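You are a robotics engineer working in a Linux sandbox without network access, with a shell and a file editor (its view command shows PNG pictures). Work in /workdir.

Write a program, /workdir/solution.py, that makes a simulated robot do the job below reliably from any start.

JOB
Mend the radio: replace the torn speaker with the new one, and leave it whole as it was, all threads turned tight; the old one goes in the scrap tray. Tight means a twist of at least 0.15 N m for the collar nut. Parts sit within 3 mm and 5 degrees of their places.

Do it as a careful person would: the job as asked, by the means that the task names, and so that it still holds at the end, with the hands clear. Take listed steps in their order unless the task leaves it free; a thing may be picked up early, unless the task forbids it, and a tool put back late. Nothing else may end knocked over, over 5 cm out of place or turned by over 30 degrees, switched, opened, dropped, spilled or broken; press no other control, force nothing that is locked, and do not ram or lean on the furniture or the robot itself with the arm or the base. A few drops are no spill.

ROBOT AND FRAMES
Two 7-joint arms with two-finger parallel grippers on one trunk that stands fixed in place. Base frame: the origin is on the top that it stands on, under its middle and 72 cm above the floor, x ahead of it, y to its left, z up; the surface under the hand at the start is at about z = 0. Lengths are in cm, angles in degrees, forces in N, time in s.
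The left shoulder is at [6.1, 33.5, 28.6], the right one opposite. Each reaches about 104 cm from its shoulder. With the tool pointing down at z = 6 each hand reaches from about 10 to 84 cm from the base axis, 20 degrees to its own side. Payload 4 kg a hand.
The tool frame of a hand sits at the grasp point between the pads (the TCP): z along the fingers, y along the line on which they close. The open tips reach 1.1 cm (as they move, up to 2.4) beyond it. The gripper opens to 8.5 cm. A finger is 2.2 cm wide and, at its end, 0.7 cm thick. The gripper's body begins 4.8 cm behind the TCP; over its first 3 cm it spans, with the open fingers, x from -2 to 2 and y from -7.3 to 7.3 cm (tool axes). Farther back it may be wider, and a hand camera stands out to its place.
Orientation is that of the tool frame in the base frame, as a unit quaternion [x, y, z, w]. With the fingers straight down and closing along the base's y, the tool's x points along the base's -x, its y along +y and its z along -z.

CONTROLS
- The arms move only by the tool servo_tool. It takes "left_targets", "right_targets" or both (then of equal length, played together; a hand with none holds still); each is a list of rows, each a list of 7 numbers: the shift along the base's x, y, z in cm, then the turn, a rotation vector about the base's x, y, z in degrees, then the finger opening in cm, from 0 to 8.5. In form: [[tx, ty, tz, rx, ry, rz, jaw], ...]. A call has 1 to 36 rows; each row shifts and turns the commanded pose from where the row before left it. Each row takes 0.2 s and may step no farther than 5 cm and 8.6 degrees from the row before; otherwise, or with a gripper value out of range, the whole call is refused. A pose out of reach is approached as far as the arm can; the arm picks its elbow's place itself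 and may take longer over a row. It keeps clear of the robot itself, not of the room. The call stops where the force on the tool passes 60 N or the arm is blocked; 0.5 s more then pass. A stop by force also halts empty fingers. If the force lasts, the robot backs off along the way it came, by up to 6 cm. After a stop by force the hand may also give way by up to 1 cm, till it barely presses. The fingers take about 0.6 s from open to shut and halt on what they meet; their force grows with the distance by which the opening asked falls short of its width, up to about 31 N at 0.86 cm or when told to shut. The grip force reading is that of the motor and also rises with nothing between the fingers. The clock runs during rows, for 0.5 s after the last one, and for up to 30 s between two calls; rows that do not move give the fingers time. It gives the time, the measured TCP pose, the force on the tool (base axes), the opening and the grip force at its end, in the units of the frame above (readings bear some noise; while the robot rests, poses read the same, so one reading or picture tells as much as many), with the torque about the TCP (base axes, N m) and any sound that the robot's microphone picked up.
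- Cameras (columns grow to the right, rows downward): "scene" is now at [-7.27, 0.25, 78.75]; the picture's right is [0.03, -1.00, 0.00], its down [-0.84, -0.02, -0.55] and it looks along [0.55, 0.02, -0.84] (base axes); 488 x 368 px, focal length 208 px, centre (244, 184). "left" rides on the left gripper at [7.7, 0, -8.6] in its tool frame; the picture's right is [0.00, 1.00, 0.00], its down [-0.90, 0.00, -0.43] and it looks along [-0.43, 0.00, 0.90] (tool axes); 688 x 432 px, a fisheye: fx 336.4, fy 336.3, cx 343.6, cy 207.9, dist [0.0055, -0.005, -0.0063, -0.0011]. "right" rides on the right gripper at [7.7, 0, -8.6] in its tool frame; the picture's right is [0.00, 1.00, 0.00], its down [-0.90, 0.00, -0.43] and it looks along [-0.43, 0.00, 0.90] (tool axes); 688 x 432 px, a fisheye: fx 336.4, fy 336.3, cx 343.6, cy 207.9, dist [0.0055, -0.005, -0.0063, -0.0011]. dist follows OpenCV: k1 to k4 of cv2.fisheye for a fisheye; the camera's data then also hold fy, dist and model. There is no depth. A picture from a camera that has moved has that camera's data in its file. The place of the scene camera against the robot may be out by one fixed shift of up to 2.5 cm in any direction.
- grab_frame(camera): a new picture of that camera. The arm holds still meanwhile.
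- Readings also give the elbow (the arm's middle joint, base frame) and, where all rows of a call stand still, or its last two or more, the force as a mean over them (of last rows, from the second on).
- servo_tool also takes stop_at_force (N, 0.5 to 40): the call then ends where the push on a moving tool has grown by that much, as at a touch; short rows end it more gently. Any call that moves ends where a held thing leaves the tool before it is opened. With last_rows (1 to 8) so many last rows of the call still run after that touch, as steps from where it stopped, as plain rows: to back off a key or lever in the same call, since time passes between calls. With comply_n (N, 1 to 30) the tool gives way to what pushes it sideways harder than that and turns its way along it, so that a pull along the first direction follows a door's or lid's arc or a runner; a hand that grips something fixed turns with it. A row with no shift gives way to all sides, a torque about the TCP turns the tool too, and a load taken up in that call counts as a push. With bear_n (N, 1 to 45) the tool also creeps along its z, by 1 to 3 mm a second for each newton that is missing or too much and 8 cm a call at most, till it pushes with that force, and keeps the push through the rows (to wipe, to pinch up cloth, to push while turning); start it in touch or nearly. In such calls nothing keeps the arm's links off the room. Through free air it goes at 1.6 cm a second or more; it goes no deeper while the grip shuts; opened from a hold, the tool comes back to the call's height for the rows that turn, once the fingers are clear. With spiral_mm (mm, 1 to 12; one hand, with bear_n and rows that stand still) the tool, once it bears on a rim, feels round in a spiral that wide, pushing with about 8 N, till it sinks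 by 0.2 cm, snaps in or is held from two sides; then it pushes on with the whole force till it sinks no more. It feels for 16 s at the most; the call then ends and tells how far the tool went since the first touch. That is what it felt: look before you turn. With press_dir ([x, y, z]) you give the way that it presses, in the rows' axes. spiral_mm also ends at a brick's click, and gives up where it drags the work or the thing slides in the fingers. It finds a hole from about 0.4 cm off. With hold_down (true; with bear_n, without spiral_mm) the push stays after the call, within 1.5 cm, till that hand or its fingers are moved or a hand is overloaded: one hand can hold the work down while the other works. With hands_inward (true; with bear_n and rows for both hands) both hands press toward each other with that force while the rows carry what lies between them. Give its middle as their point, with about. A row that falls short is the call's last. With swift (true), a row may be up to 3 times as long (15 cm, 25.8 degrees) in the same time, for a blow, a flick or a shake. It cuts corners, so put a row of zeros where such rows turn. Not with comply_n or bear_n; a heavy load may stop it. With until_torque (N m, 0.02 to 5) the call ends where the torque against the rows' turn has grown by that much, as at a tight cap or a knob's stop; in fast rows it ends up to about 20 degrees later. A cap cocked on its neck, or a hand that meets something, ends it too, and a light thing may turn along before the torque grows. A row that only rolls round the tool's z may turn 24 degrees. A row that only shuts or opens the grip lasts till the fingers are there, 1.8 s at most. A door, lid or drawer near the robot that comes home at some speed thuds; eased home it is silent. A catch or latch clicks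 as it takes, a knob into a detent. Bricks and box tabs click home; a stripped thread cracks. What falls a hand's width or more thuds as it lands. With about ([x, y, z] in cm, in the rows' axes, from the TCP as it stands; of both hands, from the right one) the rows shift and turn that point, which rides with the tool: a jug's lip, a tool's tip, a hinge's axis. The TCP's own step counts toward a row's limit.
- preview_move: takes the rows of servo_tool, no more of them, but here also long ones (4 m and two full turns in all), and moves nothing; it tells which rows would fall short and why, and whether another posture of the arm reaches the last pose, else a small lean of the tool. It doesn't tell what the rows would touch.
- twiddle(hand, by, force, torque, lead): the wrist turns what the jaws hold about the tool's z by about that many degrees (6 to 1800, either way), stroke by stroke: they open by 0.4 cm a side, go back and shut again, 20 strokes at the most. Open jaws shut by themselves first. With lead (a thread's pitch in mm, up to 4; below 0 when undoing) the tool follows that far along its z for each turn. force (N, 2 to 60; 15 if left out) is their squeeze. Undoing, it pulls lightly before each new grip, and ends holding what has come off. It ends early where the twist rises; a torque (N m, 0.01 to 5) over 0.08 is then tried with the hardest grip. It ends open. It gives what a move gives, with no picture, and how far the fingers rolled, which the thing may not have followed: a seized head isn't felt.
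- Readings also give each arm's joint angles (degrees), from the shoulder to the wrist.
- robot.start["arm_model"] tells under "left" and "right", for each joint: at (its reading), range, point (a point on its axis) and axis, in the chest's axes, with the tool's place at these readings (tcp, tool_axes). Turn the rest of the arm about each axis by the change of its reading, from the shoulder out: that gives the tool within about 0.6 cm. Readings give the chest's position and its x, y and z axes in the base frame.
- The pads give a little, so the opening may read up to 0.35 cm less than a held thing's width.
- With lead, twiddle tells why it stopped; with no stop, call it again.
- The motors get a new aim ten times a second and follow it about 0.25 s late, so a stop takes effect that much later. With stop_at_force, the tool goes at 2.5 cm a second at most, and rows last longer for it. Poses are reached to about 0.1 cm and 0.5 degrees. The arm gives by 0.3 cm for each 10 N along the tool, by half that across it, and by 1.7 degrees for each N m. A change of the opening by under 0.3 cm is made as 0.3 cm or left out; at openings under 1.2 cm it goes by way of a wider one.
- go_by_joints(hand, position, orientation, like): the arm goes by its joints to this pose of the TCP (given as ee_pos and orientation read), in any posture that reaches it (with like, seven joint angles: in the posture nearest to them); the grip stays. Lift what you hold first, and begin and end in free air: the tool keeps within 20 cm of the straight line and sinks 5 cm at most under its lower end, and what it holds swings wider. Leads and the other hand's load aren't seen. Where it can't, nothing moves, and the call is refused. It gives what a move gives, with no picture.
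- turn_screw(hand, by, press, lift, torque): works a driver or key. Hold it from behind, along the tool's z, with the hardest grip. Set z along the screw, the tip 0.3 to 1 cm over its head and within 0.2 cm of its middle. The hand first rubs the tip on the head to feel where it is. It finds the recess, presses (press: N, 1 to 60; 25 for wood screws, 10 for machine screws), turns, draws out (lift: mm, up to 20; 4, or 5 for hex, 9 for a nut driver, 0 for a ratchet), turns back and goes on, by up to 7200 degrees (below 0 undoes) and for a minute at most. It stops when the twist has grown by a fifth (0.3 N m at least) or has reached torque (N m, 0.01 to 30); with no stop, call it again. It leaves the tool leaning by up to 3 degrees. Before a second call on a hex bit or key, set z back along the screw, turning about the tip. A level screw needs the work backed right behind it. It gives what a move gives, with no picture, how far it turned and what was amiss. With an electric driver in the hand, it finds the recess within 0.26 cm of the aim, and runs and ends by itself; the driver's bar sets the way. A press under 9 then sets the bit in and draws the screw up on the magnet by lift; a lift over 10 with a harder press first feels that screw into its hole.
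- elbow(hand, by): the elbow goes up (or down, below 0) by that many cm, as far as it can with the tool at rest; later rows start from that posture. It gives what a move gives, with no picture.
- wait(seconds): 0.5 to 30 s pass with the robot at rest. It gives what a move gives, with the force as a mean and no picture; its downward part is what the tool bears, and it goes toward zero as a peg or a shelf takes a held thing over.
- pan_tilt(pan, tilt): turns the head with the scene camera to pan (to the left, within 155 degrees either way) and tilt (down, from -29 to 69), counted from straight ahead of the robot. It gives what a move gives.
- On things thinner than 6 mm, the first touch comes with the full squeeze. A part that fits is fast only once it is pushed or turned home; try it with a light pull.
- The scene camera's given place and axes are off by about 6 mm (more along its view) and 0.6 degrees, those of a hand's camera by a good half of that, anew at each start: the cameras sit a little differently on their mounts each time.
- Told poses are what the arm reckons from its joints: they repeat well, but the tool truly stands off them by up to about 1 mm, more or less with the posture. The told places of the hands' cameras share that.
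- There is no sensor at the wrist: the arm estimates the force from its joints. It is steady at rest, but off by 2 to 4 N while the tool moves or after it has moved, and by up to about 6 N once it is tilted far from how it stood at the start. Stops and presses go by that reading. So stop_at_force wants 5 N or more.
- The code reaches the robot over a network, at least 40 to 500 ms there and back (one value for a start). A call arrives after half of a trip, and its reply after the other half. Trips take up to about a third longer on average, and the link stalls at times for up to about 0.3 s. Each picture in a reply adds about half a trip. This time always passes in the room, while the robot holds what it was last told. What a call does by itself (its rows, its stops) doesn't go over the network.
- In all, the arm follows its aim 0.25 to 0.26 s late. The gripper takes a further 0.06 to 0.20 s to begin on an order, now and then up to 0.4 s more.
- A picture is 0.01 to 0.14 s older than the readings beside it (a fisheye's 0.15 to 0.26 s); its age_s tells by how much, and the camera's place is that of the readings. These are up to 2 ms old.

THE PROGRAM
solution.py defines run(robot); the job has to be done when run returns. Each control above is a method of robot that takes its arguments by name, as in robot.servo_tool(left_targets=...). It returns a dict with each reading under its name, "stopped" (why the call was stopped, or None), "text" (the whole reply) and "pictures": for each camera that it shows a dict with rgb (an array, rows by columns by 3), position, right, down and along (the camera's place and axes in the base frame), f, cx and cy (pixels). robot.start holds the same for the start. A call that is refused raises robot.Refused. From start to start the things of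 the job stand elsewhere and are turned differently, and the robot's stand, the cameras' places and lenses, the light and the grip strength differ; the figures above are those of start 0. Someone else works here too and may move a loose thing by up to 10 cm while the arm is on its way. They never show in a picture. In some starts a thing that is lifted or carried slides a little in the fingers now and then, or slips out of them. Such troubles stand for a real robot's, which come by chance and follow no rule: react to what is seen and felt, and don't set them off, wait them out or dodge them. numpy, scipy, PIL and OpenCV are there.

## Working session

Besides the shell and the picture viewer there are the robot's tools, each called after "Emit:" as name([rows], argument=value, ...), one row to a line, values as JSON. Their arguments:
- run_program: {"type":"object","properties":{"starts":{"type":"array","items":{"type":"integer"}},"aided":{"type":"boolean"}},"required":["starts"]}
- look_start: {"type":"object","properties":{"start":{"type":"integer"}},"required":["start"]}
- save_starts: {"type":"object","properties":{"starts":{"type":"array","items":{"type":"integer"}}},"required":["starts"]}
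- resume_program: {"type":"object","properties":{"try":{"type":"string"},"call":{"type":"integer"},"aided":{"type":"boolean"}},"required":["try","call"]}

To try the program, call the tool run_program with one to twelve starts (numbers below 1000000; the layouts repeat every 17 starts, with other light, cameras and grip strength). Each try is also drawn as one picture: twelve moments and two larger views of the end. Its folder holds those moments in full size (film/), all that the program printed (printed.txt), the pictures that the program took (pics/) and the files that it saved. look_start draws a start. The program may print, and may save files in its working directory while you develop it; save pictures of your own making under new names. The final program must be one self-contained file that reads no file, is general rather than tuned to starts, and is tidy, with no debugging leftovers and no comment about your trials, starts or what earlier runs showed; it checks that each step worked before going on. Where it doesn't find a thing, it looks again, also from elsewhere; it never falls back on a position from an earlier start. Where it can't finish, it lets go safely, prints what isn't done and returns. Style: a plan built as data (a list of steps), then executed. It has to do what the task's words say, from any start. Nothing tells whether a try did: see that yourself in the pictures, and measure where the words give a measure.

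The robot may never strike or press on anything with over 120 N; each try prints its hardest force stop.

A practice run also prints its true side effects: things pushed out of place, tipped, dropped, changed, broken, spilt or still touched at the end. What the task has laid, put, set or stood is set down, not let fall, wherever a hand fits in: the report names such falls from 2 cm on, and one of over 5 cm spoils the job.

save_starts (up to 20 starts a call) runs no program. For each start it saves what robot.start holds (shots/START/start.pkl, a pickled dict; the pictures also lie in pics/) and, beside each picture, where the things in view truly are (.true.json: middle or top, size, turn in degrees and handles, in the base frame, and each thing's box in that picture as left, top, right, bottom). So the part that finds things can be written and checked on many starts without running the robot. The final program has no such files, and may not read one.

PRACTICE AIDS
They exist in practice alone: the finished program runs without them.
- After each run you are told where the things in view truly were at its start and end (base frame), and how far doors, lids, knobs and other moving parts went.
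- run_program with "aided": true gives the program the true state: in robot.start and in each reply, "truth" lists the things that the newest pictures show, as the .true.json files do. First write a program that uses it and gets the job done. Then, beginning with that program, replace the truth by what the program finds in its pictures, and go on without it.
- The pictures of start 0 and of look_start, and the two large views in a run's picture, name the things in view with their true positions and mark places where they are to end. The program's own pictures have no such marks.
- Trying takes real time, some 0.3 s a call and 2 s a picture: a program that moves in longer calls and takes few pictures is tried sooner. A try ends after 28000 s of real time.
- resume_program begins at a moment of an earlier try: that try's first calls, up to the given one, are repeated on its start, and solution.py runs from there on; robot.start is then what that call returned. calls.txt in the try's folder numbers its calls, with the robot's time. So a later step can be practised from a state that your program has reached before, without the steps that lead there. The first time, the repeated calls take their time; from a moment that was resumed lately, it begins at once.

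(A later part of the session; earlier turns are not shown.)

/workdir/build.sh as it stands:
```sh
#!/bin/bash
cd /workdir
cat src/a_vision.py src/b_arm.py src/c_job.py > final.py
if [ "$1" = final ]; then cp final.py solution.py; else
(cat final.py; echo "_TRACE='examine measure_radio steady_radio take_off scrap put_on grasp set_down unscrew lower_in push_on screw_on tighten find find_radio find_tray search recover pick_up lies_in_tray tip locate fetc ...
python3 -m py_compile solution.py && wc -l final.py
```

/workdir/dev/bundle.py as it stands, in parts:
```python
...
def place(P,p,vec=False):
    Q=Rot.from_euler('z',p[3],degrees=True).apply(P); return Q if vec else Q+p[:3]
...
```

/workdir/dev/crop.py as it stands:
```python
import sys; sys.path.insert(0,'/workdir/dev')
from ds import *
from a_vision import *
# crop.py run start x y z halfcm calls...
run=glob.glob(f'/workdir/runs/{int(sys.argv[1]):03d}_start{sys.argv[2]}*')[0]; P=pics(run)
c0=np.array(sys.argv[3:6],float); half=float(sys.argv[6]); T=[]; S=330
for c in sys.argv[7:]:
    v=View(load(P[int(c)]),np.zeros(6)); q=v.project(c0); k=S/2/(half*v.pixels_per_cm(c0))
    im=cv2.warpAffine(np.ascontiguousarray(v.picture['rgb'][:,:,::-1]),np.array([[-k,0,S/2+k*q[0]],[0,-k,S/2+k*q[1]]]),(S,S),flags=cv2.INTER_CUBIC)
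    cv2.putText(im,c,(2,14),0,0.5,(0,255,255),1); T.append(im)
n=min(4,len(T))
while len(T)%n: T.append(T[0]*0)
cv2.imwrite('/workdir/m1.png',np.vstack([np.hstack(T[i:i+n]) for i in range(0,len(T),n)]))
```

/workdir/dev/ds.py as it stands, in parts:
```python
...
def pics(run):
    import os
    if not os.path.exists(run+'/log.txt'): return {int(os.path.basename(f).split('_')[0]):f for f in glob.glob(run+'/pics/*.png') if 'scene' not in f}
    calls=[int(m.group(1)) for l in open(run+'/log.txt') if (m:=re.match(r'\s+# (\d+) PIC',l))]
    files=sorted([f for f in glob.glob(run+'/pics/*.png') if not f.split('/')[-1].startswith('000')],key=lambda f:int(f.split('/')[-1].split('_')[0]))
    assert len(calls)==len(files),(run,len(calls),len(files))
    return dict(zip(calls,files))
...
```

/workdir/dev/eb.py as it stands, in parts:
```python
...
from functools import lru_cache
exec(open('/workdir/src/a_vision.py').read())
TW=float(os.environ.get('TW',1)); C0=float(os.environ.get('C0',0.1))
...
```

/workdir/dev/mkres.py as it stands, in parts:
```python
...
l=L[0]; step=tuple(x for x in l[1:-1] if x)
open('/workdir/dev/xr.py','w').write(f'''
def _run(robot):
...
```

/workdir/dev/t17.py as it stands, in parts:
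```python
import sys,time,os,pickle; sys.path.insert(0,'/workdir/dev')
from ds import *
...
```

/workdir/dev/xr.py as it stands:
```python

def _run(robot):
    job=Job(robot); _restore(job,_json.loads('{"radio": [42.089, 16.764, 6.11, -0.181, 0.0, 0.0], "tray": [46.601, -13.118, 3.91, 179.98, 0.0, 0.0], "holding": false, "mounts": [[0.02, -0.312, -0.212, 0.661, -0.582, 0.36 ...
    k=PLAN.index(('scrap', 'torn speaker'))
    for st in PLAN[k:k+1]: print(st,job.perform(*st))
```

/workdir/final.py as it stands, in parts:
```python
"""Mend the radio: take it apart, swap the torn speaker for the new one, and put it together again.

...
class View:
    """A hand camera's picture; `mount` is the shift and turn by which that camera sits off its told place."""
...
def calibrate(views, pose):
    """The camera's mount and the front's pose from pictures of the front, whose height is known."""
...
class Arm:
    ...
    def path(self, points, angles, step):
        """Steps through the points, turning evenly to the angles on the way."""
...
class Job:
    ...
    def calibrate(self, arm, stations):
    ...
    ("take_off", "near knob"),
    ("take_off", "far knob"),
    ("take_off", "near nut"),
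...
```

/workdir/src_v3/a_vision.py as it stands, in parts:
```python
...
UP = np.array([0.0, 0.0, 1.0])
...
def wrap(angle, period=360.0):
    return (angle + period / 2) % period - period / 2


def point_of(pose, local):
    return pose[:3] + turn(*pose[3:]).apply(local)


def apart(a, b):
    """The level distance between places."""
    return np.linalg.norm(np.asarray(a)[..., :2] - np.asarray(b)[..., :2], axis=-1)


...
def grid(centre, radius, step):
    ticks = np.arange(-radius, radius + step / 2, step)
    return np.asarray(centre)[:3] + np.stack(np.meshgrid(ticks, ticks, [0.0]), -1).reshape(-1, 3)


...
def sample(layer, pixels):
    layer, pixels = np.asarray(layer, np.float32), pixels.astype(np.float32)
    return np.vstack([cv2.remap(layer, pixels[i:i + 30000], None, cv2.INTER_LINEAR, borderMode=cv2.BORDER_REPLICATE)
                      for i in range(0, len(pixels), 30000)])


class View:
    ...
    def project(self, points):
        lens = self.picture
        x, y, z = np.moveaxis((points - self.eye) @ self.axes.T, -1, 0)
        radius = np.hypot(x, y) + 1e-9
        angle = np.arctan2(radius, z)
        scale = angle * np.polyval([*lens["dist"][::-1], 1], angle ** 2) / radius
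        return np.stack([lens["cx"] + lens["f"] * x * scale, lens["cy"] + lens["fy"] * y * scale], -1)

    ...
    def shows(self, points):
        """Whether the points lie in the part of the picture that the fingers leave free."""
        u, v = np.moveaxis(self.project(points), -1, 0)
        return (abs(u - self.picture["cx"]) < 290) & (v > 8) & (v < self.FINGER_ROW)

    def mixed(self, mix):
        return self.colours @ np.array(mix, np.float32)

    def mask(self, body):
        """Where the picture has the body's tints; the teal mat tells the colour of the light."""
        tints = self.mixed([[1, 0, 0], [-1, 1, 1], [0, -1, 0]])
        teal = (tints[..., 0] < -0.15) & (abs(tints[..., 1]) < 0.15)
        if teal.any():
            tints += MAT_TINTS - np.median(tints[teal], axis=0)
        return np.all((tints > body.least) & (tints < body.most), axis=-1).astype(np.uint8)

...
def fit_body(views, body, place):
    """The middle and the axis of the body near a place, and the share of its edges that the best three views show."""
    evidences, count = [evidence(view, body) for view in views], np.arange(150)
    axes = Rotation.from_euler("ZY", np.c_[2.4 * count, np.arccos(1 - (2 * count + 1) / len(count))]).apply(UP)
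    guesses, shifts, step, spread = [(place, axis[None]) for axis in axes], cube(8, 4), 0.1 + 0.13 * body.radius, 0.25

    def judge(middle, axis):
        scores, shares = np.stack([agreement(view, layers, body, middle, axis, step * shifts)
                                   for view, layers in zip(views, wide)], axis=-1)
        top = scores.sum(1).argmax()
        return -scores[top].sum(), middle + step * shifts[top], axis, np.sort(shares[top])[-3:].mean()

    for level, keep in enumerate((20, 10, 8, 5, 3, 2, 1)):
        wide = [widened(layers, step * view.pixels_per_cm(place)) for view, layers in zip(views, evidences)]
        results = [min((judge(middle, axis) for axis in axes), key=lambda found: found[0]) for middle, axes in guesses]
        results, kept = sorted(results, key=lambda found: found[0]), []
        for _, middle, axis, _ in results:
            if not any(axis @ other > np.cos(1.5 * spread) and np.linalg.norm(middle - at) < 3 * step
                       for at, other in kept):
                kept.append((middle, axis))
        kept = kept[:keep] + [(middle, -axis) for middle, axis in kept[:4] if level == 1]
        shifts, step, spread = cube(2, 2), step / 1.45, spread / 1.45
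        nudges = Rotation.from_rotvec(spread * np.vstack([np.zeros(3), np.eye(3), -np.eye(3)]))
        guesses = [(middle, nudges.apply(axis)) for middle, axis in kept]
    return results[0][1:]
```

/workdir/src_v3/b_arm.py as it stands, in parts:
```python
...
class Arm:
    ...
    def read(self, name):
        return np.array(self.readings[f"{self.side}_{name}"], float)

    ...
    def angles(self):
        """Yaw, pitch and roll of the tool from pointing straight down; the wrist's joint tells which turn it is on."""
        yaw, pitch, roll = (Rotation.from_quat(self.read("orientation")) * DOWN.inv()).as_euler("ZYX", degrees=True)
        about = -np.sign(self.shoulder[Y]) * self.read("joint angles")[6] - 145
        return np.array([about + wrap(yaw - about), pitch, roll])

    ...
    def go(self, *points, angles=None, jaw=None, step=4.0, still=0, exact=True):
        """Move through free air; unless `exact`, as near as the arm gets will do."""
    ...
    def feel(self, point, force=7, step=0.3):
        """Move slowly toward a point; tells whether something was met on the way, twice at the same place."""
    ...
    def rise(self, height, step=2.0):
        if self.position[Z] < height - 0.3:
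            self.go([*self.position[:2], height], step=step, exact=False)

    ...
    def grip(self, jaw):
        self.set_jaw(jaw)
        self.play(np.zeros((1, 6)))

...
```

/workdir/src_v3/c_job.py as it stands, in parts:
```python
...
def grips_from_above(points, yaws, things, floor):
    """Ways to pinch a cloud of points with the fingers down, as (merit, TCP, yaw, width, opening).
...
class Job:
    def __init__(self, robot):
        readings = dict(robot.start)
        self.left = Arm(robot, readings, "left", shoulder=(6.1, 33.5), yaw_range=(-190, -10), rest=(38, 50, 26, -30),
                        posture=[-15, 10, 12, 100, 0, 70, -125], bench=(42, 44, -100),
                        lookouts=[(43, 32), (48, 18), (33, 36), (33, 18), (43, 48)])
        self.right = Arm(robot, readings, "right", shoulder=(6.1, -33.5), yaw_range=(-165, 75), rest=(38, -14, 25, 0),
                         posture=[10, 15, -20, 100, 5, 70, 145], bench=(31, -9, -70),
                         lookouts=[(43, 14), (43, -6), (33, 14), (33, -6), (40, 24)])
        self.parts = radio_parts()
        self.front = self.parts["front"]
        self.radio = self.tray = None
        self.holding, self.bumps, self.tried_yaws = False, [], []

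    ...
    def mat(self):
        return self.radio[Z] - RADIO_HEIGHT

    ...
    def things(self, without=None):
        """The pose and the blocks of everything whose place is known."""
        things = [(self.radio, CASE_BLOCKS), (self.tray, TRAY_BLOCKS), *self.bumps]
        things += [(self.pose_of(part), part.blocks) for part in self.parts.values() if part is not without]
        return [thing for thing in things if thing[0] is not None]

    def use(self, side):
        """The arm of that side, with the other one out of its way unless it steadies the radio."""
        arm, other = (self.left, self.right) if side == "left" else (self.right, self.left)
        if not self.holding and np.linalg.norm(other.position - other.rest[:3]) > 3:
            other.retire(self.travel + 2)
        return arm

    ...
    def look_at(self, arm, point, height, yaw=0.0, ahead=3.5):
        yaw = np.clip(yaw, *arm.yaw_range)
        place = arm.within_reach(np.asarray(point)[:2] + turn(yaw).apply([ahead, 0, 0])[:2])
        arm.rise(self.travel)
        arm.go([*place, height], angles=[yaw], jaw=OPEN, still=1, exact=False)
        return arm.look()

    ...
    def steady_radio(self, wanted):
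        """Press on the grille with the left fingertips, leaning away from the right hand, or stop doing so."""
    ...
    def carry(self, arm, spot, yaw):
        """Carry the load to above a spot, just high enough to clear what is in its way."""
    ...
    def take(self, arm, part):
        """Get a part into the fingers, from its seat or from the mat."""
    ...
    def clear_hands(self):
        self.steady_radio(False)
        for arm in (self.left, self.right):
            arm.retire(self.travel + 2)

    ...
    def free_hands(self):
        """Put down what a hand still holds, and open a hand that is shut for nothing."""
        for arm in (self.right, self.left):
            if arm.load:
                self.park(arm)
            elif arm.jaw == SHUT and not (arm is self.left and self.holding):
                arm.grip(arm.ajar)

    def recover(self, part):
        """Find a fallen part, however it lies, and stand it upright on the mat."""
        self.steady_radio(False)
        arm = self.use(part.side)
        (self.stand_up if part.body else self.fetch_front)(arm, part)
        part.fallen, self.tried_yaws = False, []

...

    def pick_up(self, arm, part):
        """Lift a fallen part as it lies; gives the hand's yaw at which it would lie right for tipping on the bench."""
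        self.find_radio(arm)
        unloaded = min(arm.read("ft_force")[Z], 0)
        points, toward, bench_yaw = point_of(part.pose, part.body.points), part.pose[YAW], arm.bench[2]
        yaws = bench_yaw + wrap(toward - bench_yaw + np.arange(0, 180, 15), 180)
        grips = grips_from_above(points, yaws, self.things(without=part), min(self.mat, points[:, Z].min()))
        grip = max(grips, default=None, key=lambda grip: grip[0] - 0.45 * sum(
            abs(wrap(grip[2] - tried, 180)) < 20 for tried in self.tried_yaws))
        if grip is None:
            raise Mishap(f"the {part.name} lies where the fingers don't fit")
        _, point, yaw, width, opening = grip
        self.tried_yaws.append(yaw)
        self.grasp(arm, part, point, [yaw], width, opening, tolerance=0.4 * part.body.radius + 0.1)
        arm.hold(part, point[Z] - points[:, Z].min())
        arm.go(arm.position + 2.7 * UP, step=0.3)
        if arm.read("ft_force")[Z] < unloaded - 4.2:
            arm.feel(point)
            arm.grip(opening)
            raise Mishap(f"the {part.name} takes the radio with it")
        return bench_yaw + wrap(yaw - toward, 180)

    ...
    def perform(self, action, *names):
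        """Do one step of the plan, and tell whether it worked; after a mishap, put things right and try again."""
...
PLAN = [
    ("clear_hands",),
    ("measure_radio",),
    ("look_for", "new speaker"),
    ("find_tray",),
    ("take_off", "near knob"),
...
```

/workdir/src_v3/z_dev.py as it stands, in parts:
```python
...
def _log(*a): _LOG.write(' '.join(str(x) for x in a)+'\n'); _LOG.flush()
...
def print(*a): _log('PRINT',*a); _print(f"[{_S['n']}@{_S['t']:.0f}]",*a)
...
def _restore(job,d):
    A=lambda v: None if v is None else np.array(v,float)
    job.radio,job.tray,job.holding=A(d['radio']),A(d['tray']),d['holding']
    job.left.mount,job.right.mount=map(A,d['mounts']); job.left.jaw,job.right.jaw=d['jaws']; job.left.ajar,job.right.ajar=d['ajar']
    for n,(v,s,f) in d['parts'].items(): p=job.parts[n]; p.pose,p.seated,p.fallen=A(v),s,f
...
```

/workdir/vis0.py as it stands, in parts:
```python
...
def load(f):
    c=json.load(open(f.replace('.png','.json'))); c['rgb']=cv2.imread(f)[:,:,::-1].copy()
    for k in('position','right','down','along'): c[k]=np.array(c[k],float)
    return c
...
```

```bash
cd /workdir && python3 dev/eb.py "s['true'] is not None" > /tmp/eb_old.txt; python3 - <<'EOF'
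def sub(f,*pairs):
    s=open(f).read()
    for a,b in pairs:
        assert s.count(a)==1,a; s=s.replace(a,b)
    open(f,'w').write(s)
sub('src/a_vision.py',
("(20, 10, 8, 5, 3, 2, 1)","(80, 30, 15, 6, 3, 2, 1)"),
('''    def mask(self, body):
        """Where the picture has the body's tints; the teal mat tells the colour of the light."""
        tints = self.mixed([[1, 0, 0], [-1, 1, 1], [0, -1, 0]])
        teal = (tints[..., 0] < -0.15) & (abs(tints[..., 1]) < 0.15)
''','''    def teal(self):
        """Where the picture has the colour of the mat."""
        return (self.mixed((1, -1, 0)) < -0.15) & (abs(self.mixed((0, 1, -1))) < 0.15)

    def mask(self, body):
        """Where the picture has the body's tints; the mat tells the colour of the light."""
        tints, teal = self.mixed([[1, 0, 0], [-1, 1, 1], [0, -1, 0]]), self.teal()
'''))
sub('src/c_job.py',
("lookouts=[(43, 32), (48, 18), (33, 36), (33, 18), (43, 48)])","lookouts=[(43, 32), (48, 18), (33, 36), (33, 18), (43, 48), (22, 12), (24, 52)])"),
("lookouts=[(43, 14), (43, -6), (33, 14), (33, -6), (40, 24)])","lookouts=[(43, 14), (43, -6), (33, 14), (33, -6), (40, 24), (22, -8), (22, 14)])"),
('''    def pick_up(self, arm, part):''','''    def mat_near(self, arm, place):
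        """The pose and the block of as much of the mat as lies near a place."""
        view, spots = self.look_at(arm, place, 26), grid([*place[:2], self.mat], 7, 0.2)
        spots = spots[view.shows(spots) & (apart(spots, place) < 7)]
        teal = sample(view.teal(), view.project(spots[:, None])).ravel() > 0.9
        middle, size, yaw = cv2.minAreaRect(np.float32(spots[teal, :2]))
        return np.r_[middle, self.mat, yaw], np.array([(0, 0, *np.divide(size, 2), 0, 0)])

    def pick_up(self, arm, part):'''),
('''        unloaded = min(arm.read("ft_force")[Z], 0)
''','''        unloaded, things = min(arm.read("ft_force")[Z], 0), self.things(without=part)
'''),
('''        yaws = bench_yaw + wrap(toward - bench_yaw + np.arange(0, 180, 15), 180)
        grips = grips_from_above(points, yaws, self.things(without=part), min(self.mat, points[:, Z].min()))
''','''        if points[:, Z].min() < self.mat - 0.3:
            things.append(self.mat_near(arm, points.mean(0)))
        yaws = bench_yaw + wrap(toward - bench_yaw + np.arange(0, 180, 15), 180)
        grips = grips_from_above(points, yaws, things, min(self.mat, points[:, Z].min()))
'''))
EOF
python3 -c "
import cv2,numpy as np; print(cv2.minAreaRect(np.zeros((0,2),np.float32)))"; python3 dev/eb.py "s['true'] is not None" > /tmp/eb_new.txt; cat /tmp/eb_old.txt; echo; cat /tmp/eb_new.txt
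```

```text
((0.0, 0.0), (0.0, 0.0), 0.0)
knob 59 ok; lowest [0.51 0.54 0.67 0.67 0.67 0.68] rivals [0 0 0 0 0 0] time 1.6
   knob BAD 024/21:54 true 0.0 fit 1 [1.82 0.37 0.07] m3 0.84 rival 0.00
nut 41 ok; lowest [0.7  0.71 0.71 0.71 0.71 0.72] rivals [0 0 0 0 0 0] time 2.3
   nut BAD 020:24 true 0 fit 155 [ 0.12 -0.18  0.1 ] m3 0.59 rival 0.00
   nut BAD 020:43 true 180 fit 164 [ 0.05 -0.1   0.41] m3 0.56 rival 0.00
   nut BAD 020:44 true 180 fit 161 [-0.09  0.07  0.01] m3 0.72 rival 0.00
   nut BAD 025/25:313 true 0.0 fit 8 [ 0.62  0.59 -0.08] m3 0.80 rival 0.00
ring 25 ok; lowest [0.65 0.65 0.71 0.71 0.72 0.74] rivals [0 0 0 0 0 0] time 2.8
   ring BAD 025/21:334 true 0.0 fit 1 [0.19 1.12 0.12] m3 0.78 rival 0.00
speaker 36 ok; lowest [0.59 0.61 0.61 0.65 0.71 0.71] rivals [0 0 0 0 0 0] time 2.2

knob 59 ok; lowest [0.51 0.54 0.67 0.67 0.67 0.68] rivals [0 0 0 0 0 0] time 2.1
   knob BAD 024/21:54 true 0.0 fit 1 [1.82 0.37 0.07] m3 0.84 rival 0.00
nut 41 ok; lowest [0.7  0.71 0.71 0.71 0.71 0.72] rivals [0 0 0 0 0 0] time 2.9
   nut BAD 020:24 true 0 fit 155 [ 0.12 -0.18  0.1 ] m3 0.59 rival 0.00
   nut BAD 020:43 true 180 fit 164 [ 0.05 -0.1   0.41] m3 0.56 rival 0.00
   nut BAD 020:44 true 180 fit 161 [-0.09  0.07  0.01] m3 0.72 rival 0.00
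   nut BAD 025/25:313 true 0.0 fit 8 [ 0.62  0.59 -0.08] m3 0.80 rival 0.00
ring 25 ok; lowest [0.65 0.65 0.71 0.71 0.72 0.74] rivals [0 0 0 0 0 0] time 3.6
   ring BAD 025/21:334 true 0.0 fit 1 [0.19 1.12 0.12] m3 0.78 rival 0.00
speaker 36 ok; lowest [0.59 0.61 0.61 0.65 0.71 0.71] rivals [0 0 0 0 0 0] time 2.7
```

```bash
cd /workdir && cat > dev/x7.py <<'EOF'

# ---- practice: parts left on the table beside the mat
_print0=_print
def _print(*a): _print0(*[str(x)[:130] for x in a])
def _run(robot):
    rng=np.random.default_rng(int(robot.start['pictures']['scene']['rgb'].sum()))
    job=Job(robot)
    for st in PLAN[:5]+[PLAN[6]]: job.perform(*st)
    job.steady_radio(False)
    for name in ('near nut','near knob','new speaker','near nut','near knob','near nut'):
        part=job.parts[name]; arm=job.use(part.side); r=part.body.radius
        try:
            job.take(arm,part)
            gap=r+rng.choice([0.15,0.15,1.0,4.0])
            spot=np.array([21-gap,rng.uniform(-12,12) if part.side=='right' else rng.uniform(8,20),0]) if part.side=='left' or rng.random()<0.7 else np.array([rng.uniform(30,38),-19.5-gap,0])
            job.carry(arm,spot,arm.angles[0]); tilt=rng.choice([0,1,1])
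            if tilt:
                arm.go(np.r_[spot[:2],6.0],angles=[-90,rng.choice([-35,50,55]) if part.side=='right' else -30],exact=False)
                arm.go(arm.position+(np.r_[spot[:2],r+0.6+0.6]-point_of(np.r_[arm.position,arm.angles],-part.grip-UP*part.height/2)),step=1.0,exact=False)
            else: arm.feel(np.r_[spot[:2],arm.hang+0.2])
        except Mishap as e: print('inject',e)
        arm.grip(part.width+2.0); arm.rise(job.travel)
        part.fallen,part.pose=True,np.r_[arm.position+[8,0,0],arm.angles]
        _log('DROP',name,tilt,spot); n0=_S['n']; ok=False
        for k in range(6):
            try: job.free_hands(); job.recover(part); ok=True; break
            except (Mishap,ValueError) as e: print(name,e)
        print(name,np.round(spot[:2],1),'tilt',tilt,'OK' if ok else 'FAILED',_S['n']-n0)
        if not ok: break
    job.clear_hands()
EOF
./build.sh dev dev/x7.py
```

```text
1252 final.py
```

Emit:
run_program(starts=[62,63,64,65], aided=true)

```text
start 62: the program ran to its end; ended at 1995 s after 1588 calls; force stops 0; side effects: none; picture: runs/035_start62/film.png
truly, at the start (base frame, cm): new speaker middle [48.9, 32.3, 2.7], turned -99.0 degrees; radio front middle [42.0, 17.0, 6.5], turned -90.0 degrees; collar nut middle [39.4, 11.4, 6.8], turned -90.0 degrees; radio knob middle [39.4, 11.4, 8.6], turned -90.0 degrees; collar nut middle [44.6, 11.4, 6.8], turned -90.0 degrees; radio knob middle [44.6, 11.4, 8.6], turned -90.0 degrees; scrap tray top [46.5, -13.0, 1.6], turned -90.0 degrees; scrap tray middle [46.5, -13.0, 2.6], turned -90.0 degrees; glue tube middle [63.0, 45.0, 4.2], turned -90.0 degrees; radio case middle [42.4, 17.0, 5.1], turned -90.0 degrees; paste jar middle [63.0, 54.0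, 3.6], turned -90.0 degrees; teal work mat middle [38.0, 17.0, 0.6], turned -90.0 degrees; supplies mat middle [68.0, 49.5, 0.6], turned -90.0 degrees; solder tube middle [73.5, 49.5, 4.7], turned -90.0 degrees; flux bottle middle [73.5, 42.7, 4.7], turned -90.0 degrees; contact spray can middle [73.5, 56.3, 6.2], turned -90.0 degrees
truly, at the end (base frame, cm): new speaker middle [12.0, 15.0, 1.5], turned -82.0 degrees; radio front middle [42.1, 16.9, 6.5], turned -90.0 degrees; collar nut middle [31.0, -9.0, 1.8], turned -69.0 degrees; radio knob middle [28.1, -12.0, 2.2], turned -2.0 degrees; collar nut middle [44.7, 11.3, 6.8], turned -90.0 degrees; radio knob middle [44.7, 11.3, 8.6], turned -90.0 degrees; scrap tray top [46.5, -13.0, 1.6], turned -90.0 degrees; scrap tray middle [46.5, -13.0, 2.6], turned -90.0 degrees; blue cloth middle [27.3, 66.9, 2.1], its own corners [[34.6, 75.7, 0.1], [23.8, 73.7, 0.1], [21.6, 57.8, 0.1], [39.1, 67.4, 1.5]], 22% lying open; glue tube middle [63.0, 45.0, 4.2], turned -90.0 degrees; paste jar middle [63.0, 54.0, 3.6], turned -90.0 degrees; radio case middle [42.5, 16.9, 5.1], turned -90.0 degrees; supplies mat middle [68.0, 49.5, 0.6], turned -90.0 degrees; teal work mat middle [38.0, 17.0, 0.6], turned -90.0 degrees; contact spray can middle [73.5, 56.3, 6.2], turned -90.0 degrees; solder tube middle [73.5, 49.5, 4.7], turned -90.0 degrees
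[202@345] near nut [19.6  6.4] tilt 1 OK 70
[391@575] near knob [15.9  8.7] tilt 0 OK 175
[405@603] inject the left arm didn't get there (out of reach)
[603@819] new speaker the new speaker is nowhere to be seen
[799@1056] new speaker the new speaker is nowhere to be seen
[985@1276] new speaker the new speaker is nowhere to be seen
[1191@1526] new speaker the new speaker is nowhere to be seen
[1387@1757] new speaker the new speaker is nowhere to be seen
[1583@1983] new speaker the new speaker is nowhere to be seen
[1583@1983] new speaker [14.5 11.8] tilt 0 FAILED 1176

start 63: the program ran to its end; ended at 766 s after 539 calls; force stops 0; side effects: none; picture: runs/035_start63/film.png
truly, at the start (base frame, cm): new speaker middle [43.8, 32.3, 2.7], turned -100.0 degrees; radio front middle [42.0, 17.0, 6.5], turned -90.0 degrees; collar nut middle [39.4, 11.4, 6.8], turned -90.0 degrees; radio knob middle [39.4, 11.4, 8.6], turned -90.0 degrees; collar nut middle [44.6, 11.4, 6.8], turned -90.0 degrees; radio knob middle [44.6, 11.4, 8.6], turned -90.0 degrees; scrap tray top [46.5, -13.0, 1.6], turned -90.0 degrees; scrap tray middle [46.5, -13.0, 2.6], turned -90.0 degrees; radio case middle [42.4, 17.0, 5.1], turned -90.0 degrees; glue tube middle [63.0, 45.0, 4.2], turned -90.0 degrees; teal work mat middle [38.0, 17.0, 0.6], turned -90.0 degrees; paste jar middle [63.0, 54.0, 3.6], turned -90.0 degrees; flux bottle middle [73.5, 42.7, 4.7], turned -90.0 degrees; supplies mat middle [68.0, 49.5, 0.6], turned -90.0 degrees; solder tube middle [73.5, 49.5, 4.7], turned -90.0 degrees; contact spray can middle [73.5, 56.3, 6.2], turned -90.0 degrees
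truly, at the end (base frame, cm): new speaker middle [44.2, 32.1, 2.7], turned -118.0 degrees; radio front middle [42.1, 17.0, 6.5], turned -90.0 degrees; collar nut middle [29.9, -9.1, 1.8], turned 151.0 degrees; radio knob middle [33.4, -12.1, 2.2], turned 123.0 degrees; collar nut middle [44.7, 11.4, 6.8], turned -90.0 degrees; radio knob middle [44.7, 11.4, 8.6], turned -90.0 degrees; scrap tray top [46.5, -13.0, 1.6], turned -90.0 degrees; scrap tray middle [46.5, -13.0, 2.6], turned -90.0 degrees; blue cloth middle [27.3, 66.9, 2.1], its own corners [[34.6, 75.7, 0.1], [23.8, 73.7, 0.1], [21.6, 57.8, 0.1], [39.1, 67.4, 1.5]], 22% lying open; glue tube middle [63.0, 45.0, 4.2], turned -90.0 degrees; paste jar middle [63.0, 54.0, 3.6], turned -90.0 degrees; radio case middle [42.4, 17.0, 5.1], turned -90.0 degrees; supplies mat middle [68.0, 49.5, 0.6], turned -90.0 degrees; teal work mat middle [38.0, 17.0, 0.6], turned -90.0 degrees; contact spray can middle [73.5, 56.3, 6.2], turned -90.0 degrees; solder tube middle [73.5, 49.5, 4.7], turned -90.0 degrees
[200@335] near nut [19.6  0.8] tilt 1 OK 67
[342@502] near knob [19.7  0.1] tilt 1 OK 128
[354@524] inject the new speaker slipped out
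[368@537] new speaker [18.4 11.3] tilt 1 OK 12
[454@654] near nut [19.6  0.5] tilt 1 OK 67
[509@730] near knob [19.7  9.9] tilt 0 OK 41
[520@745] inject the near nut slipped out
[534@758] near nut [ 37.5 -21.8] tilt 0 OK 12

start 64: the program ran to its end; ended at 1283 s after 804 calls; force stops 0; side effects: none; picture: runs/035_start64/film.png
truly, at the start (base frame, cm): new speaker middle [49.3, 35.2, 2.7], turned -4.0 degrees; radio front middle [42.0, 17.0, 6.5], turned -90.0 degrees; collar nut middle [39.4, 11.4, 6.8], turned -90.0 degrees; radio knob middle [39.4, 11.4, 8.6], turned -90.0 degrees; collar nut middle [44.6, 11.4, 6.8], turned -90.0 degrees; radio knob middle [44.6, 11.4, 8.6], turned -90.0 degrees; scrap tray top [46.5, -13.0, 1.6], turned -90.0 degrees; glue tube middle [63.0, 45.0, 4.2], turned -90.0 degrees; paste jar middle [63.0, 54.0, 3.6], turned -90.0 degrees; contact spray can middle [73.5, 56.3, 6.2], turned -90.0 degrees; supplies mat middle [68.0, 49.5, 0.6], turned -90.0 degrees; solder tube middle [73.5, 49.5, 4.7], turned -90.0 degrees; flux bottle middle [73.5, 42.7, 4.7], turned -90.0 degrees; radio case middle [42.4, 17.0, 5.1], turned -90.0 degrees; scrap tray middle [46.5, -13.0, 2.6], turned -90.0 degrees; teal work mat middle [38.0, 17.0, 0.6], turned -90.0 degrees
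truly, at the end (base frame, cm): new speaker middle [18.9, 16.1, 1.9], turned -15.0 degrees; radio front middle [42.1, 16.9, 6.5], turned -90.0 degrees; collar nut middle [31.1, -8.9, 1.8], turned -148.0 degrees; radio knob middle [30.0, -13.0, 2.2], turned 71.0 degrees; collar nut middle [44.7, 11.3, 6.8], turned -90.0 degrees; radio knob middle [44.7, 11.3, 8.6], turned -90.0 degrees; scrap tray top [46.5, -13.0, 1.6], turned -90.0 degrees; scrap tray middle [46.5, -13.0, 2.6], turned -90.0 degrees; blue cloth middle [27.3, 66.9, 2.1], its own corners [[34.6, 75.7, 0.1], [23.8, 73.7, 0.1], [21.6, 57.8, 0.1], [39.1, 67.4, 1.5]], 22% lying open; glue tube middle [63.0, 45.0, 4.2], turned -90.0 degrees; paste jar middle [63.0, 54.0, 3.6], turned -90.0 degrees; radio case middle [42.4, 16.9, 5.1], turned -90.0 degrees; supplies mat middle [68.0, 49.5, 0.6], turned -90.0 degrees; teal work mat middle [38.0, 17.0, 0.6], turned -90.0 degrees; contact spray can middle [73.5, 56.3, 6.2], turned -90.0 degrees; solder tube middle [73.5, 49.5, 4.7], turned -90.0 degrees
[197@369] near nut [18.7  1.3] tilt 1 OK 67
[332@599] near knob [15.9  0.1] tilt 1 OK 121
[346@630] inject the left arm didn't get there (out of reach)
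[562@916] new speaker the left arm didn't get there (out of reach)
[583@956] new speaker the left arm didn't get there (out of reach)
[604@990] new speaker the left arm didn't get there (out of reach)
[625@1024] new speaker the left arm didn't get there (out of reach)
[650@1064] new speaker the left arm didn't get there (out of reach)
[799@1268] new speaker the left arm didn't get there (out of reach)
[799@1268] new speaker [18.4 14.2] tilt 1 FAILED 451

start 65: the program ran to its end; ended at 852 s after 519 calls; force stops 0; side effects: none; picture: runs/035_start65/film.png
truly, at the start (base frame, cm): new speaker middle [39.5, 36.7, 2.7], turned -78.0 degrees; radio front middle [42.0, 17.0, 6.5], turned -90.0 degrees; collar nut middle [39.4, 11.4, 6.8], turned -90.0 degrees; radio knob middle [39.4, 11.4, 8.6], turned -90.0 degrees; collar nut middle [44.6, 11.4, 6.8], turned -90.0 degrees; radio knob middle [44.6, 11.4, 8.6], turned -90.0 degrees; scrap tray top [46.5, -13.0, 1.6], turned -90.0 degrees; scrap tray middle [46.5, -13.0, 2.6], turned -90.0 degrees; radio case middle [42.4, 17.0, 5.1], turned -90.0 degrees; teal work mat middle [38.0, 17.0, 0.6], turned -90.0 degrees; glue tube middle [63.0, 45.0, 4.2], turned -90.0 degrees; radio leaflet middle [67.5, 17.0, 13.3], turned -90.0 degrees; paste jar middle [63.0, 54.0, 3.6], turned -90.0 degrees; flux bottle middle [73.5, 42.7, 4.7], turned -90.0 degrees; supplies mat middle [68.0, 49.5, 0.6], turned -90.0 degrees; solder tube middle [73.5, 49.5, 4.7], turned -90.0 degrees
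truly, at the end (base frame, cm): new speaker middle [25.3, 21.8, 2.7], turned -79.0 degrees; radio front middle [42.1, 16.9, 6.5], turned -90.0 degrees; collar nut middle [28.0, -11.9, 1.8], turned -172.0 degrees; radio knob middle [36.9, -11.0, 2.2], turned -73.0 degrees; collar nut middle [44.6, 11.3, 6.8], turned -90.0 degrees; radio knob middle [44.6, 11.3, 8.6], turned -90.0 degrees; scrap tray top [46.5, -13.0, 1.6], turned -90.0 degrees; scrap tray middle [46.5, -13.0, 2.6], turned -90.0 degrees; blue cloth middle [27.3, 66.9, 2.1], its own corners [[34.6, 75.7, 0.1], [23.8, 73.7, 0.1], [21.6, 57.8, 0.1], [39.1, 67.4, 1.5]], 22% lying open; glue tube middle [63.0, 45.0, 4.2], turned -90.0 degrees; paste jar middle [63.0, 54.0, 3.6], turned -90.0 degrees; radio case middle [42.4, 16.9, 5.1], turned -90.0 degrees; supplies mat middle [68.0, 49.5, 0.6], turned -90.0 degrees; teal work mat middle [38.0, 17.0, 0.6], turned -90.0 degrees; contact spray can middle [73.5, 56.3, 6.2], turned -90.0 degrees; solder tube middle [73.5, 49.5, 4.7], turned -90.0 degrees
[144@280] near nut [ 33.3 -20.9] tilt 1 OK 12
[200@363] near knob [19.7  3.1] tilt 0 OK 42
[214@391] inject the left arm didn't get there (out of reach)
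[228@406] new speaker [18.4 14.6] tilt 0 OK 12
[328@558] near nut [19.6  9.7] tilt 1 OK 82
[431@726] near knob [ 32.1 -21.6] tilt 1 OK 89
[514@843] near nut [19.6 -6.5] tilt 1 OK 69
```

```bash
cd /workdir && cat dev/ev.py | head -20; python3 dev/ev.py 35 62 214 391 | cut -c1-200 | head -70
```

```text
#!/usr/bin/env python3
"""ev.py run start [from to]: events of the recoveries"""
import sys,re,glob
run,start=sys.argv[1:3]; a,b=(int(x) for x in (sys.argv[3:5] or (0,99999)))
f=glob.glob(f'/workdir/runs/{int(run):03d}_start{start}/log.txt')[0]
n=0; out=''; part=None; rec=False
def nums(l): return [float(x) for x in re.findall(r'-?\d+\.\d*(?:e-?\d+)?',l)]
for l in open(f):
    m=re.match(r'\s+# (\d+)',l)
    if m: n=int(m.group(1))
    if not a<=n<=b: continue
    if l.startswith('DROP'): out+=f"\n{n} "+' '.join(l.split()[:4]); 
    elif l.startswith('PRINT') and 'dropped' not in l: out+=f"\n{n} !! "+l[6:110].strip()
    elif l.startswith('> recover'): part=l.split()[-1]; rec=True
    elif l.startswith('> scrap'): part='torn'; rec=True; out+=f'\n{n} scrap'
    elif re.match(r'> (take_off|put_on)',l): rec=False
    elif rec and 'TRUE' in l and part in l and 'turned' not in l: out+=' T('+' '.join(re.sub(r'[(),]','',l).split()[-5:-2]+[l.split()[-1]])+')'
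    elif l.startswith('> examine'): out+=f' ex{n}'
    elif '= fit_body' in l: v=nums(l.replace('float32','').replace('float64','')); import math; le=math.degrees(math.acos(max(-1,min(1,v[5])))); out+=f"[{v[0]:.1f} {v[1]:.1f} {v[2]:.1f} {le:.0f} s{v[6]:.2f}]"
    elif re.match(r'> (pick_up|tip|fetch_front) ',l+' '): out+=f' {l.split()[1].upper()}{n}'

216 DROP near knob 0 T(15.8 8.8 1.0 0) ex218[22.0 3.0 0.5 97 s0.37] ex228[22.1 9.1 0.2 98 s0.37] ex238[15.4 8.0 1.9 11 s0.54] ex250[47.0 9.1 0.9 73 s0.36] ex260[42.1 18.6 6.8 62 s0.49] ex270[44.1 18.5
391 !! near knob [15.9  8.7] tilt 0 OK 175
```

```bash
cd /workdir && for a in "62 214 391" "63 212 342" "64 209 332" "65 340 431"; do python3 dev/ev.py 35 $a | cut -c1-900; done; grep -n "patches" runs/035_start62/log.txt | sed -n 4,6p | cut -c1-250; python3 dev/crop.py 35 62 17 8.8 1 8 218 240 242 244
```

```text
216 DROP near knob 0 T(15.8 8.8 1.0 0) ex218[22.0 3.0 0.5 97 s0.37] ex228[22.1 9.1 0.2 98 s0.37] ex238[15.4 8.0 1.9 11 s0.54] ex250[47.0 9.1 0.9 73 s0.36] ex260[42.1 18.6 6.8 62 s0.49] ex270[44.1 18.5 7.0 101 s0.52] ex282[44.7 11.3 8.5 0 s0.76] ex292[47.3 18.9 2.8 65 s0.53] ex304[43.2 18.6 7.0 105 s0.53] ex314[42.1 -8.7 4.0 91 s0.43] ex326[47.1 14.4 2.8 77 s0.37] ex338[47.1 8.9 1.3 117 s0.42] ex350[15.9 8.7 0.9 0 s0.85] PICK_UP360 T(28.1 -12.0 2.2 0) ex381[28.1 -12.0 2.1 0 s0.83]
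391 !! near knob [15.9  8.7] tilt 0 OK 175

214 DROP near knob 1 T(19.2 2.3 1.0 0) ex217[22.1 -3.4 0.3 95 s0.34] ex227[22.0 -5.5 0.3 99 s0.38] ex237[20.2 -0.2 0.4 80 s0.39] ex249[46.8 8.4 2.5 64 s0.41] ex259[56.1 -2.0 1.0 115 s0.46] ex269[42.4 18.5 6.8 73 s0.42] ex281[44.7 11.3 8.5 0 s0.75] ex291[42.1 -10.7 2.2 89 s0.38] ex303[19.2 2.4 0.8 0 s0.84] PICK_UP313 T(32.0 -13.0 2.2 0) ex332[31.9 -13.0 2.1 0 s0.83]
342 !! near knob [19.7  0.1] tilt 1 OK 128

211 DROP near knob 1 T(15.0 3.2 1.2 90) ex213[15.1 3.2 1.0 88 s0.78] PICK_UP223 T(30.1 -13.0 2.4 90) ex242[30.1 -13.0 2.3 90 s0.80] TIP252 T(30.1 -12.6 2.2 0) ex268[30.1 -12.6 2.2 0 s0.84] PICK_UP278 T(30.1 -12.9 2.2 0) ex294[30.1 -13.0 2.0 0 s0.83] PICK_UP304 T(30.0 -13.0 2.2 0) ex322[30.0 -13.0 2.1 0 s0.84]
332 !! near knob [15.9  0.1] tilt 1 OK 121

342 DROP near knob 1 T(31.8 -22.5 2.4 90) ex344[31.8 -22.6 2.3 91 s0.74] PICK_UP354 T(31.2 -8.8 2.4 90) ex370[31.2 -8.9 2.3 90 s0.80] TIP380 T(31.4 -9.5 2.2 0) ex395[31.4 -9.6 2.1 0 s0.84] PICK_UP405 T(31.0 -8.9 2.2 0) ex421[31.0 -9.0 2.1 0 s0.85]
431 !! near knob [ 32.1 -21.6] tilt 1 OK 89
227:      = patches [array([47.4, 11.2,  1.8])]
323:      = patches [array([20.29,  5.91,  2.15]), array([19.89, 11.11,  2.15]), array([12.69,  5.11,  2.15])]
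363:      = patches [array([47.8 , 10.8 ,  2.15]), array([39.8 , 15.6 ,  8.55]), array([43.8 , 15.6 ,  8.55])]
```

View /workdir/m1.png

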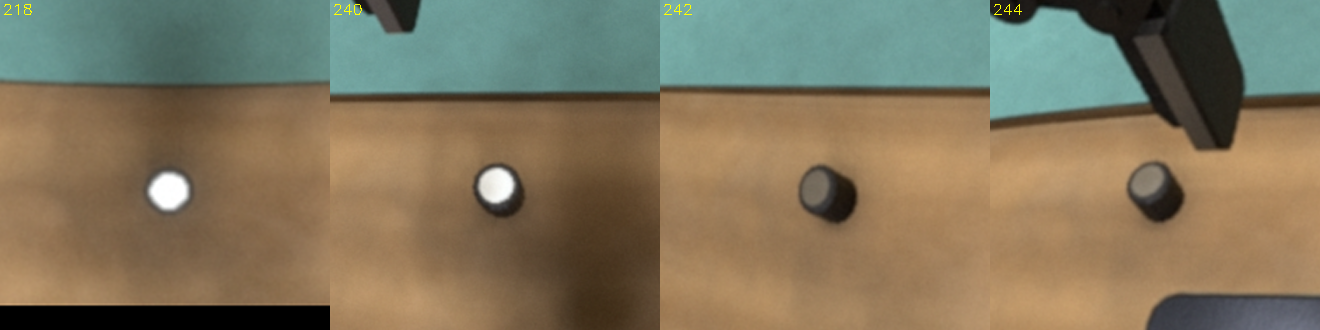

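```bash
cd /workdir && wc -l runs/034_start114/calls.txt && python3 - <<'EOF'
import glob,json
L=[l.split() for l in open('/workdir/runs/034_start114/calls.txt')]
G=[l for l in L if l[-1]=='grab_frame']
F=sorted(int(f.split('/')[-1][:3]) for f in glob.glob('/workdir/runs/034_start114/pics/*.png') if '/000' not in f)
print(len(G),len(F))
for g,f in zip(G,F):
    if 430<f<470: print(g,f)
EOF
```

```text
809 runs/034_start114/calls.txt
236 236
['384', '671.4', 's', 'grab_frame'] 432
['386', '673.5', 's', 'grab_frame'] 434
['388', '675.2', 's', 'grab_frame'] 436
['390', '676.8', 's', 'grab_frame'] 438
['392', '678.8', 's', 'grab_frame'] 440
['394', '680.4', 's', 'grab_frame'] 442
['407', '704.6', 's', 'grab_frame'] 456
['409', '706.7', 's', 'grab_frame'] 458
['411', '708.5', 's', 'grab_frame'] 460
['413', '710.0', 's', 'grab_frame'] 462
['415', '711.8', 's', 'grab_frame'] 464
['417', '713.4', 's', 'grab_frame'] 466
['419', '717.2', 's', 'grab_frame'] 468
```

```bash
cd /workdir && python3 - <<'EOF'
import sys; sys.path.insert(0,'/workdir/dev')
from ds import *
from final import *
P=pics('/workdir/runs/034_start114')
g=np.array([42,17,6.2,0,0,0.])
mr,_=calibrate([View(load(P[c]),np.zeros(6)) for c in (14,17,19)],g)
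ml,_=calibrate([View(load(P[c]),np.zeros(6)) for c in (25,28,30)],g)
p=lambda x,y,z:[x,y,z,0,0,0]
st=dict(radio=[42.2,16.8,6.2,0,0,0],tray=p(46.5,-13,4.0),holding=False,mounts=[ml.tolist(),mr.tolist()],jaws=[8.5,8.5],ajar=[8.5,8.5],
 parts={'front':(None,True,False),'ring':(None,True,False),'new speaker':(None,True,False),'torn speaker':(p(46.5,-13.1,4.5),False,False),
 'near knob':(p(30.5,10,3.1),False,False),'far knob':(p(41.9,1.4,3.1),False,False),'far nut':(p(36.1,-1.1,2.4),False,False),'near nut':(p(31.6,-10.2,6),False,True)})
open('/workdir/dev/xr.py','w').write(f'''
def _run(robot):
    job=Job(robot); _restore(job,_json.loads({json.dumps(st)!r})); _S['n']=406
    for st in PLAN[PLAN.index(('put_on','near nut')):]: print(st,job.perform(*st))
''')
EOF
./build.sh dev dev/xr.py
```

```text
1252 final.py
```

Emit:
resume_program(try="runs/034_start114", call=406, aided=true)

```text
start 114: the program ran to its end; ended at 1197 s after 244 calls; force stops 0; side effects: none; picture: runs/036_start114/film.png
truly, at the start (base frame, cm): new speaker middle [43.8, 32.3, 2.7], turned -100.0 degrees; radio front middle [42.0, 17.0, 6.5], turned -90.0 degrees; collar nut middle [39.4, 11.4, 6.8], turned -90.0 degrees; radio knob middle [39.4, 11.4, 8.6], turned -90.0 degrees; collar nut middle [44.6, 11.4, 6.8], turned -90.0 degrees; radio knob middle [44.6, 11.4, 8.6], turned -90.0 degrees; scrap tray top [46.5, -13.0, 1.6], turned -90.0 degrees; scrap tray middle [46.5, -13.0, 2.6], turned -90.0 degrees; glue tube middle [63.0, 45.0, 4.2], turned -90.0 degrees; paste jar middle [63.0, 54.0, 3.6], turned -90.0 degrees; radio case middle [42.4, 17.0, 5.1], turned -90.0 degrees; supplies mat middle [68.0, 49.5, 0.6], turned -90.0 degrees; solder tube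 middle [73.5, 49.5, 4.7], turned -90.0 degrees; flux bottle middle [73.5, 42.7, 4.7], turned -90.0 degrees; blue cloth middle [27.3, 66.9, 2.1], its own corners [[34.6, 75.7, 0.1], [23.8, 73.7, 0.1], [21.6, 57.8, 0.1], [39.1, 67.4, 1.5]], 22% lying open; contact spray can middle [73.5, 56.3, 6.2], turned -90.0 degrees
truly, at the end (base frame, cm): radio front middle [42.4, 16.7, 6.5], turned -90.0 degrees; collar nut middle [39.7, 11.2, 6.8], turned 147.0 degrees; radio knob middle [39.7, 11.2, 8.6], turned -90.0 degrees; collar nut middle [44.9, 11.2, 6.8], turned 45.0 degrees; radio knob middle [44.9, 11.2, 8.6], turned -91.0 degrees; torn speaker middle [46.5, -13.1, 3.1], turned -90.0 degrees; scrap tray top [46.5, -13.0, 1.6], turned -90.0 degrees; scrap tray middle [46.5, -13.0, 2.6], turned -90.0 degrees; blue cloth middle [27.3, 66.9, 2.1], its own corners [[34.6, 75.7, 0.1], [23.8, 73.7, 0.1], [21.6, 57.8, 0.1], [39.1, 67.4, 1.5]], 22% lying open; glue tube middle [63.0, 45.0, 4.2], turned -90.0 degrees; paste jar middle [63.0, 54.0, 3.6], turned -90.0 degrees; radio case middle [42.7, 16.8, 5.1], turned -90.0 degrees; supplies mat middle [68.0, 49.5, 0.6], turned -90.0 degrees; teal work mat middle [38.0, 17.0, 0.6], turned -90.0 degrees; contact spray can middle [73.5, 56.3, 6.2], turned -90.0 degrees; solder tube middle [73.5, 49.5, 4.7], turned -90.0 degrees
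[540@972] ('put_on', 'near nut') True
[602@1126] ('put_on', 'far nut') True
[620@1151] ('put_on', 'near knob') True
[642@1180] ('put_on', 'far knob') True
[650@1197] ('clear_hands',) True
```

```bash
cd /workdir && ./build.sh final && awk 'length>120' solution.py; diff <(cat src_v3/a_vision.py src_v3/b_arm.py src_v3/c_job.py) solution.py; grep -n "open(\|truth\|print(" solution.py; python3 -m pyflakes solution.py 2>/dev/null
```

```text
1252 final.py
189a190,193
>     def teal(self):
>         """Where the picture has the colour of the mat."""
>         return (self.mixed((1, -1, 0)) < -0.15) & (abs(self.mixed((0, 1, -1))) < 0.15)
> 
191,193c195,196
<         """Where the picture has the body's tints; the teal mat tells the colour of the light."""
<         tints = self.mixed([[1, 0, 0], [-1, 1, 1], [0, -1, 0]])
<         teal = (tints[..., 0] < -0.15) & (abs(tints[..., 1]) < 0.15)
---
>         """Where the picture has the body's tints; the mat tells the colour of the light."""
>         tints, teal = self.mixed([[1, 0, 0], [-1, 1, 1], [0, -1, 0]]), self.teal()
359c362
<     for level, keep in enumerate((20, 10, 8, 5, 3, 2, 1)):
---
>     for level, keep in enumerate((80, 30, 15, 6, 3, 2, 1)):
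637c640
<                         lookouts=[(43, 32), (48, 18), (33, 36), (33, 18), (43, 48)])
---
>                         lookouts=[(43, 32), (48, 18), (33, 36), (33, 18), (43, 48), (22, 12), (24, 52)])
640c643
<                          lookouts=[(43, 14), (43, -6), (33, 14), (33, -6), (40, 24)])
---
>                          lookouts=[(43, 14), (43, -6), (33, 14), (33, -6), (40, 24), (22, -8), (22, 14)])
1129a1133,1140
>     def mat_near(self, arm, place):
>         """The pose and the block of as much of the mat as lies near a place."""
>         view, spots = self.look_at(arm, place, 26), grid([*place[:2], self.mat], 7, 0.2)
>         spots = spots[view.shows(spots) & (apart(spots, place) < 7)]
>         teal = sample(view.teal(), view.project(spots[:, None])).ravel() > 0.9
>         middle, size, yaw = cv2.minAreaRect(np.float32(spots[teal, :2]))
>         return np.r_[middle, self.mat, yaw], np.array([(0, 0, *np.divide(size, 2), 0, 0)])
> 
1133c1144
<         unloaded = min(arm.read("ft_force")[Z], 0)
---
>         unloaded, things = min(arm.read("ft_force")[Z], 0), self.things(without=part)
1134a1146,1147
>         if points[:, Z].min() < self.mat - 0.3:
>             things.append(self.mat_near(arm, points.mean(0)))
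1136c1149
<         grips = grips_from_above(points, yaws, self.things(without=part), min(self.mat, points[:, Z].min()))
---
>         grips = grips_from_above(points, yaws, things, min(self.mat, points[:, Z].min()))
1199:                print(f"{describe(action, *names)}: {mishap}")
1214:                print(f"letting go: {mishap}")
1250:            print(f"Not done: {'; '.join(describe(*step) for step in PLAN[number:])}.")
1252:    print("The radio is mended.")
```

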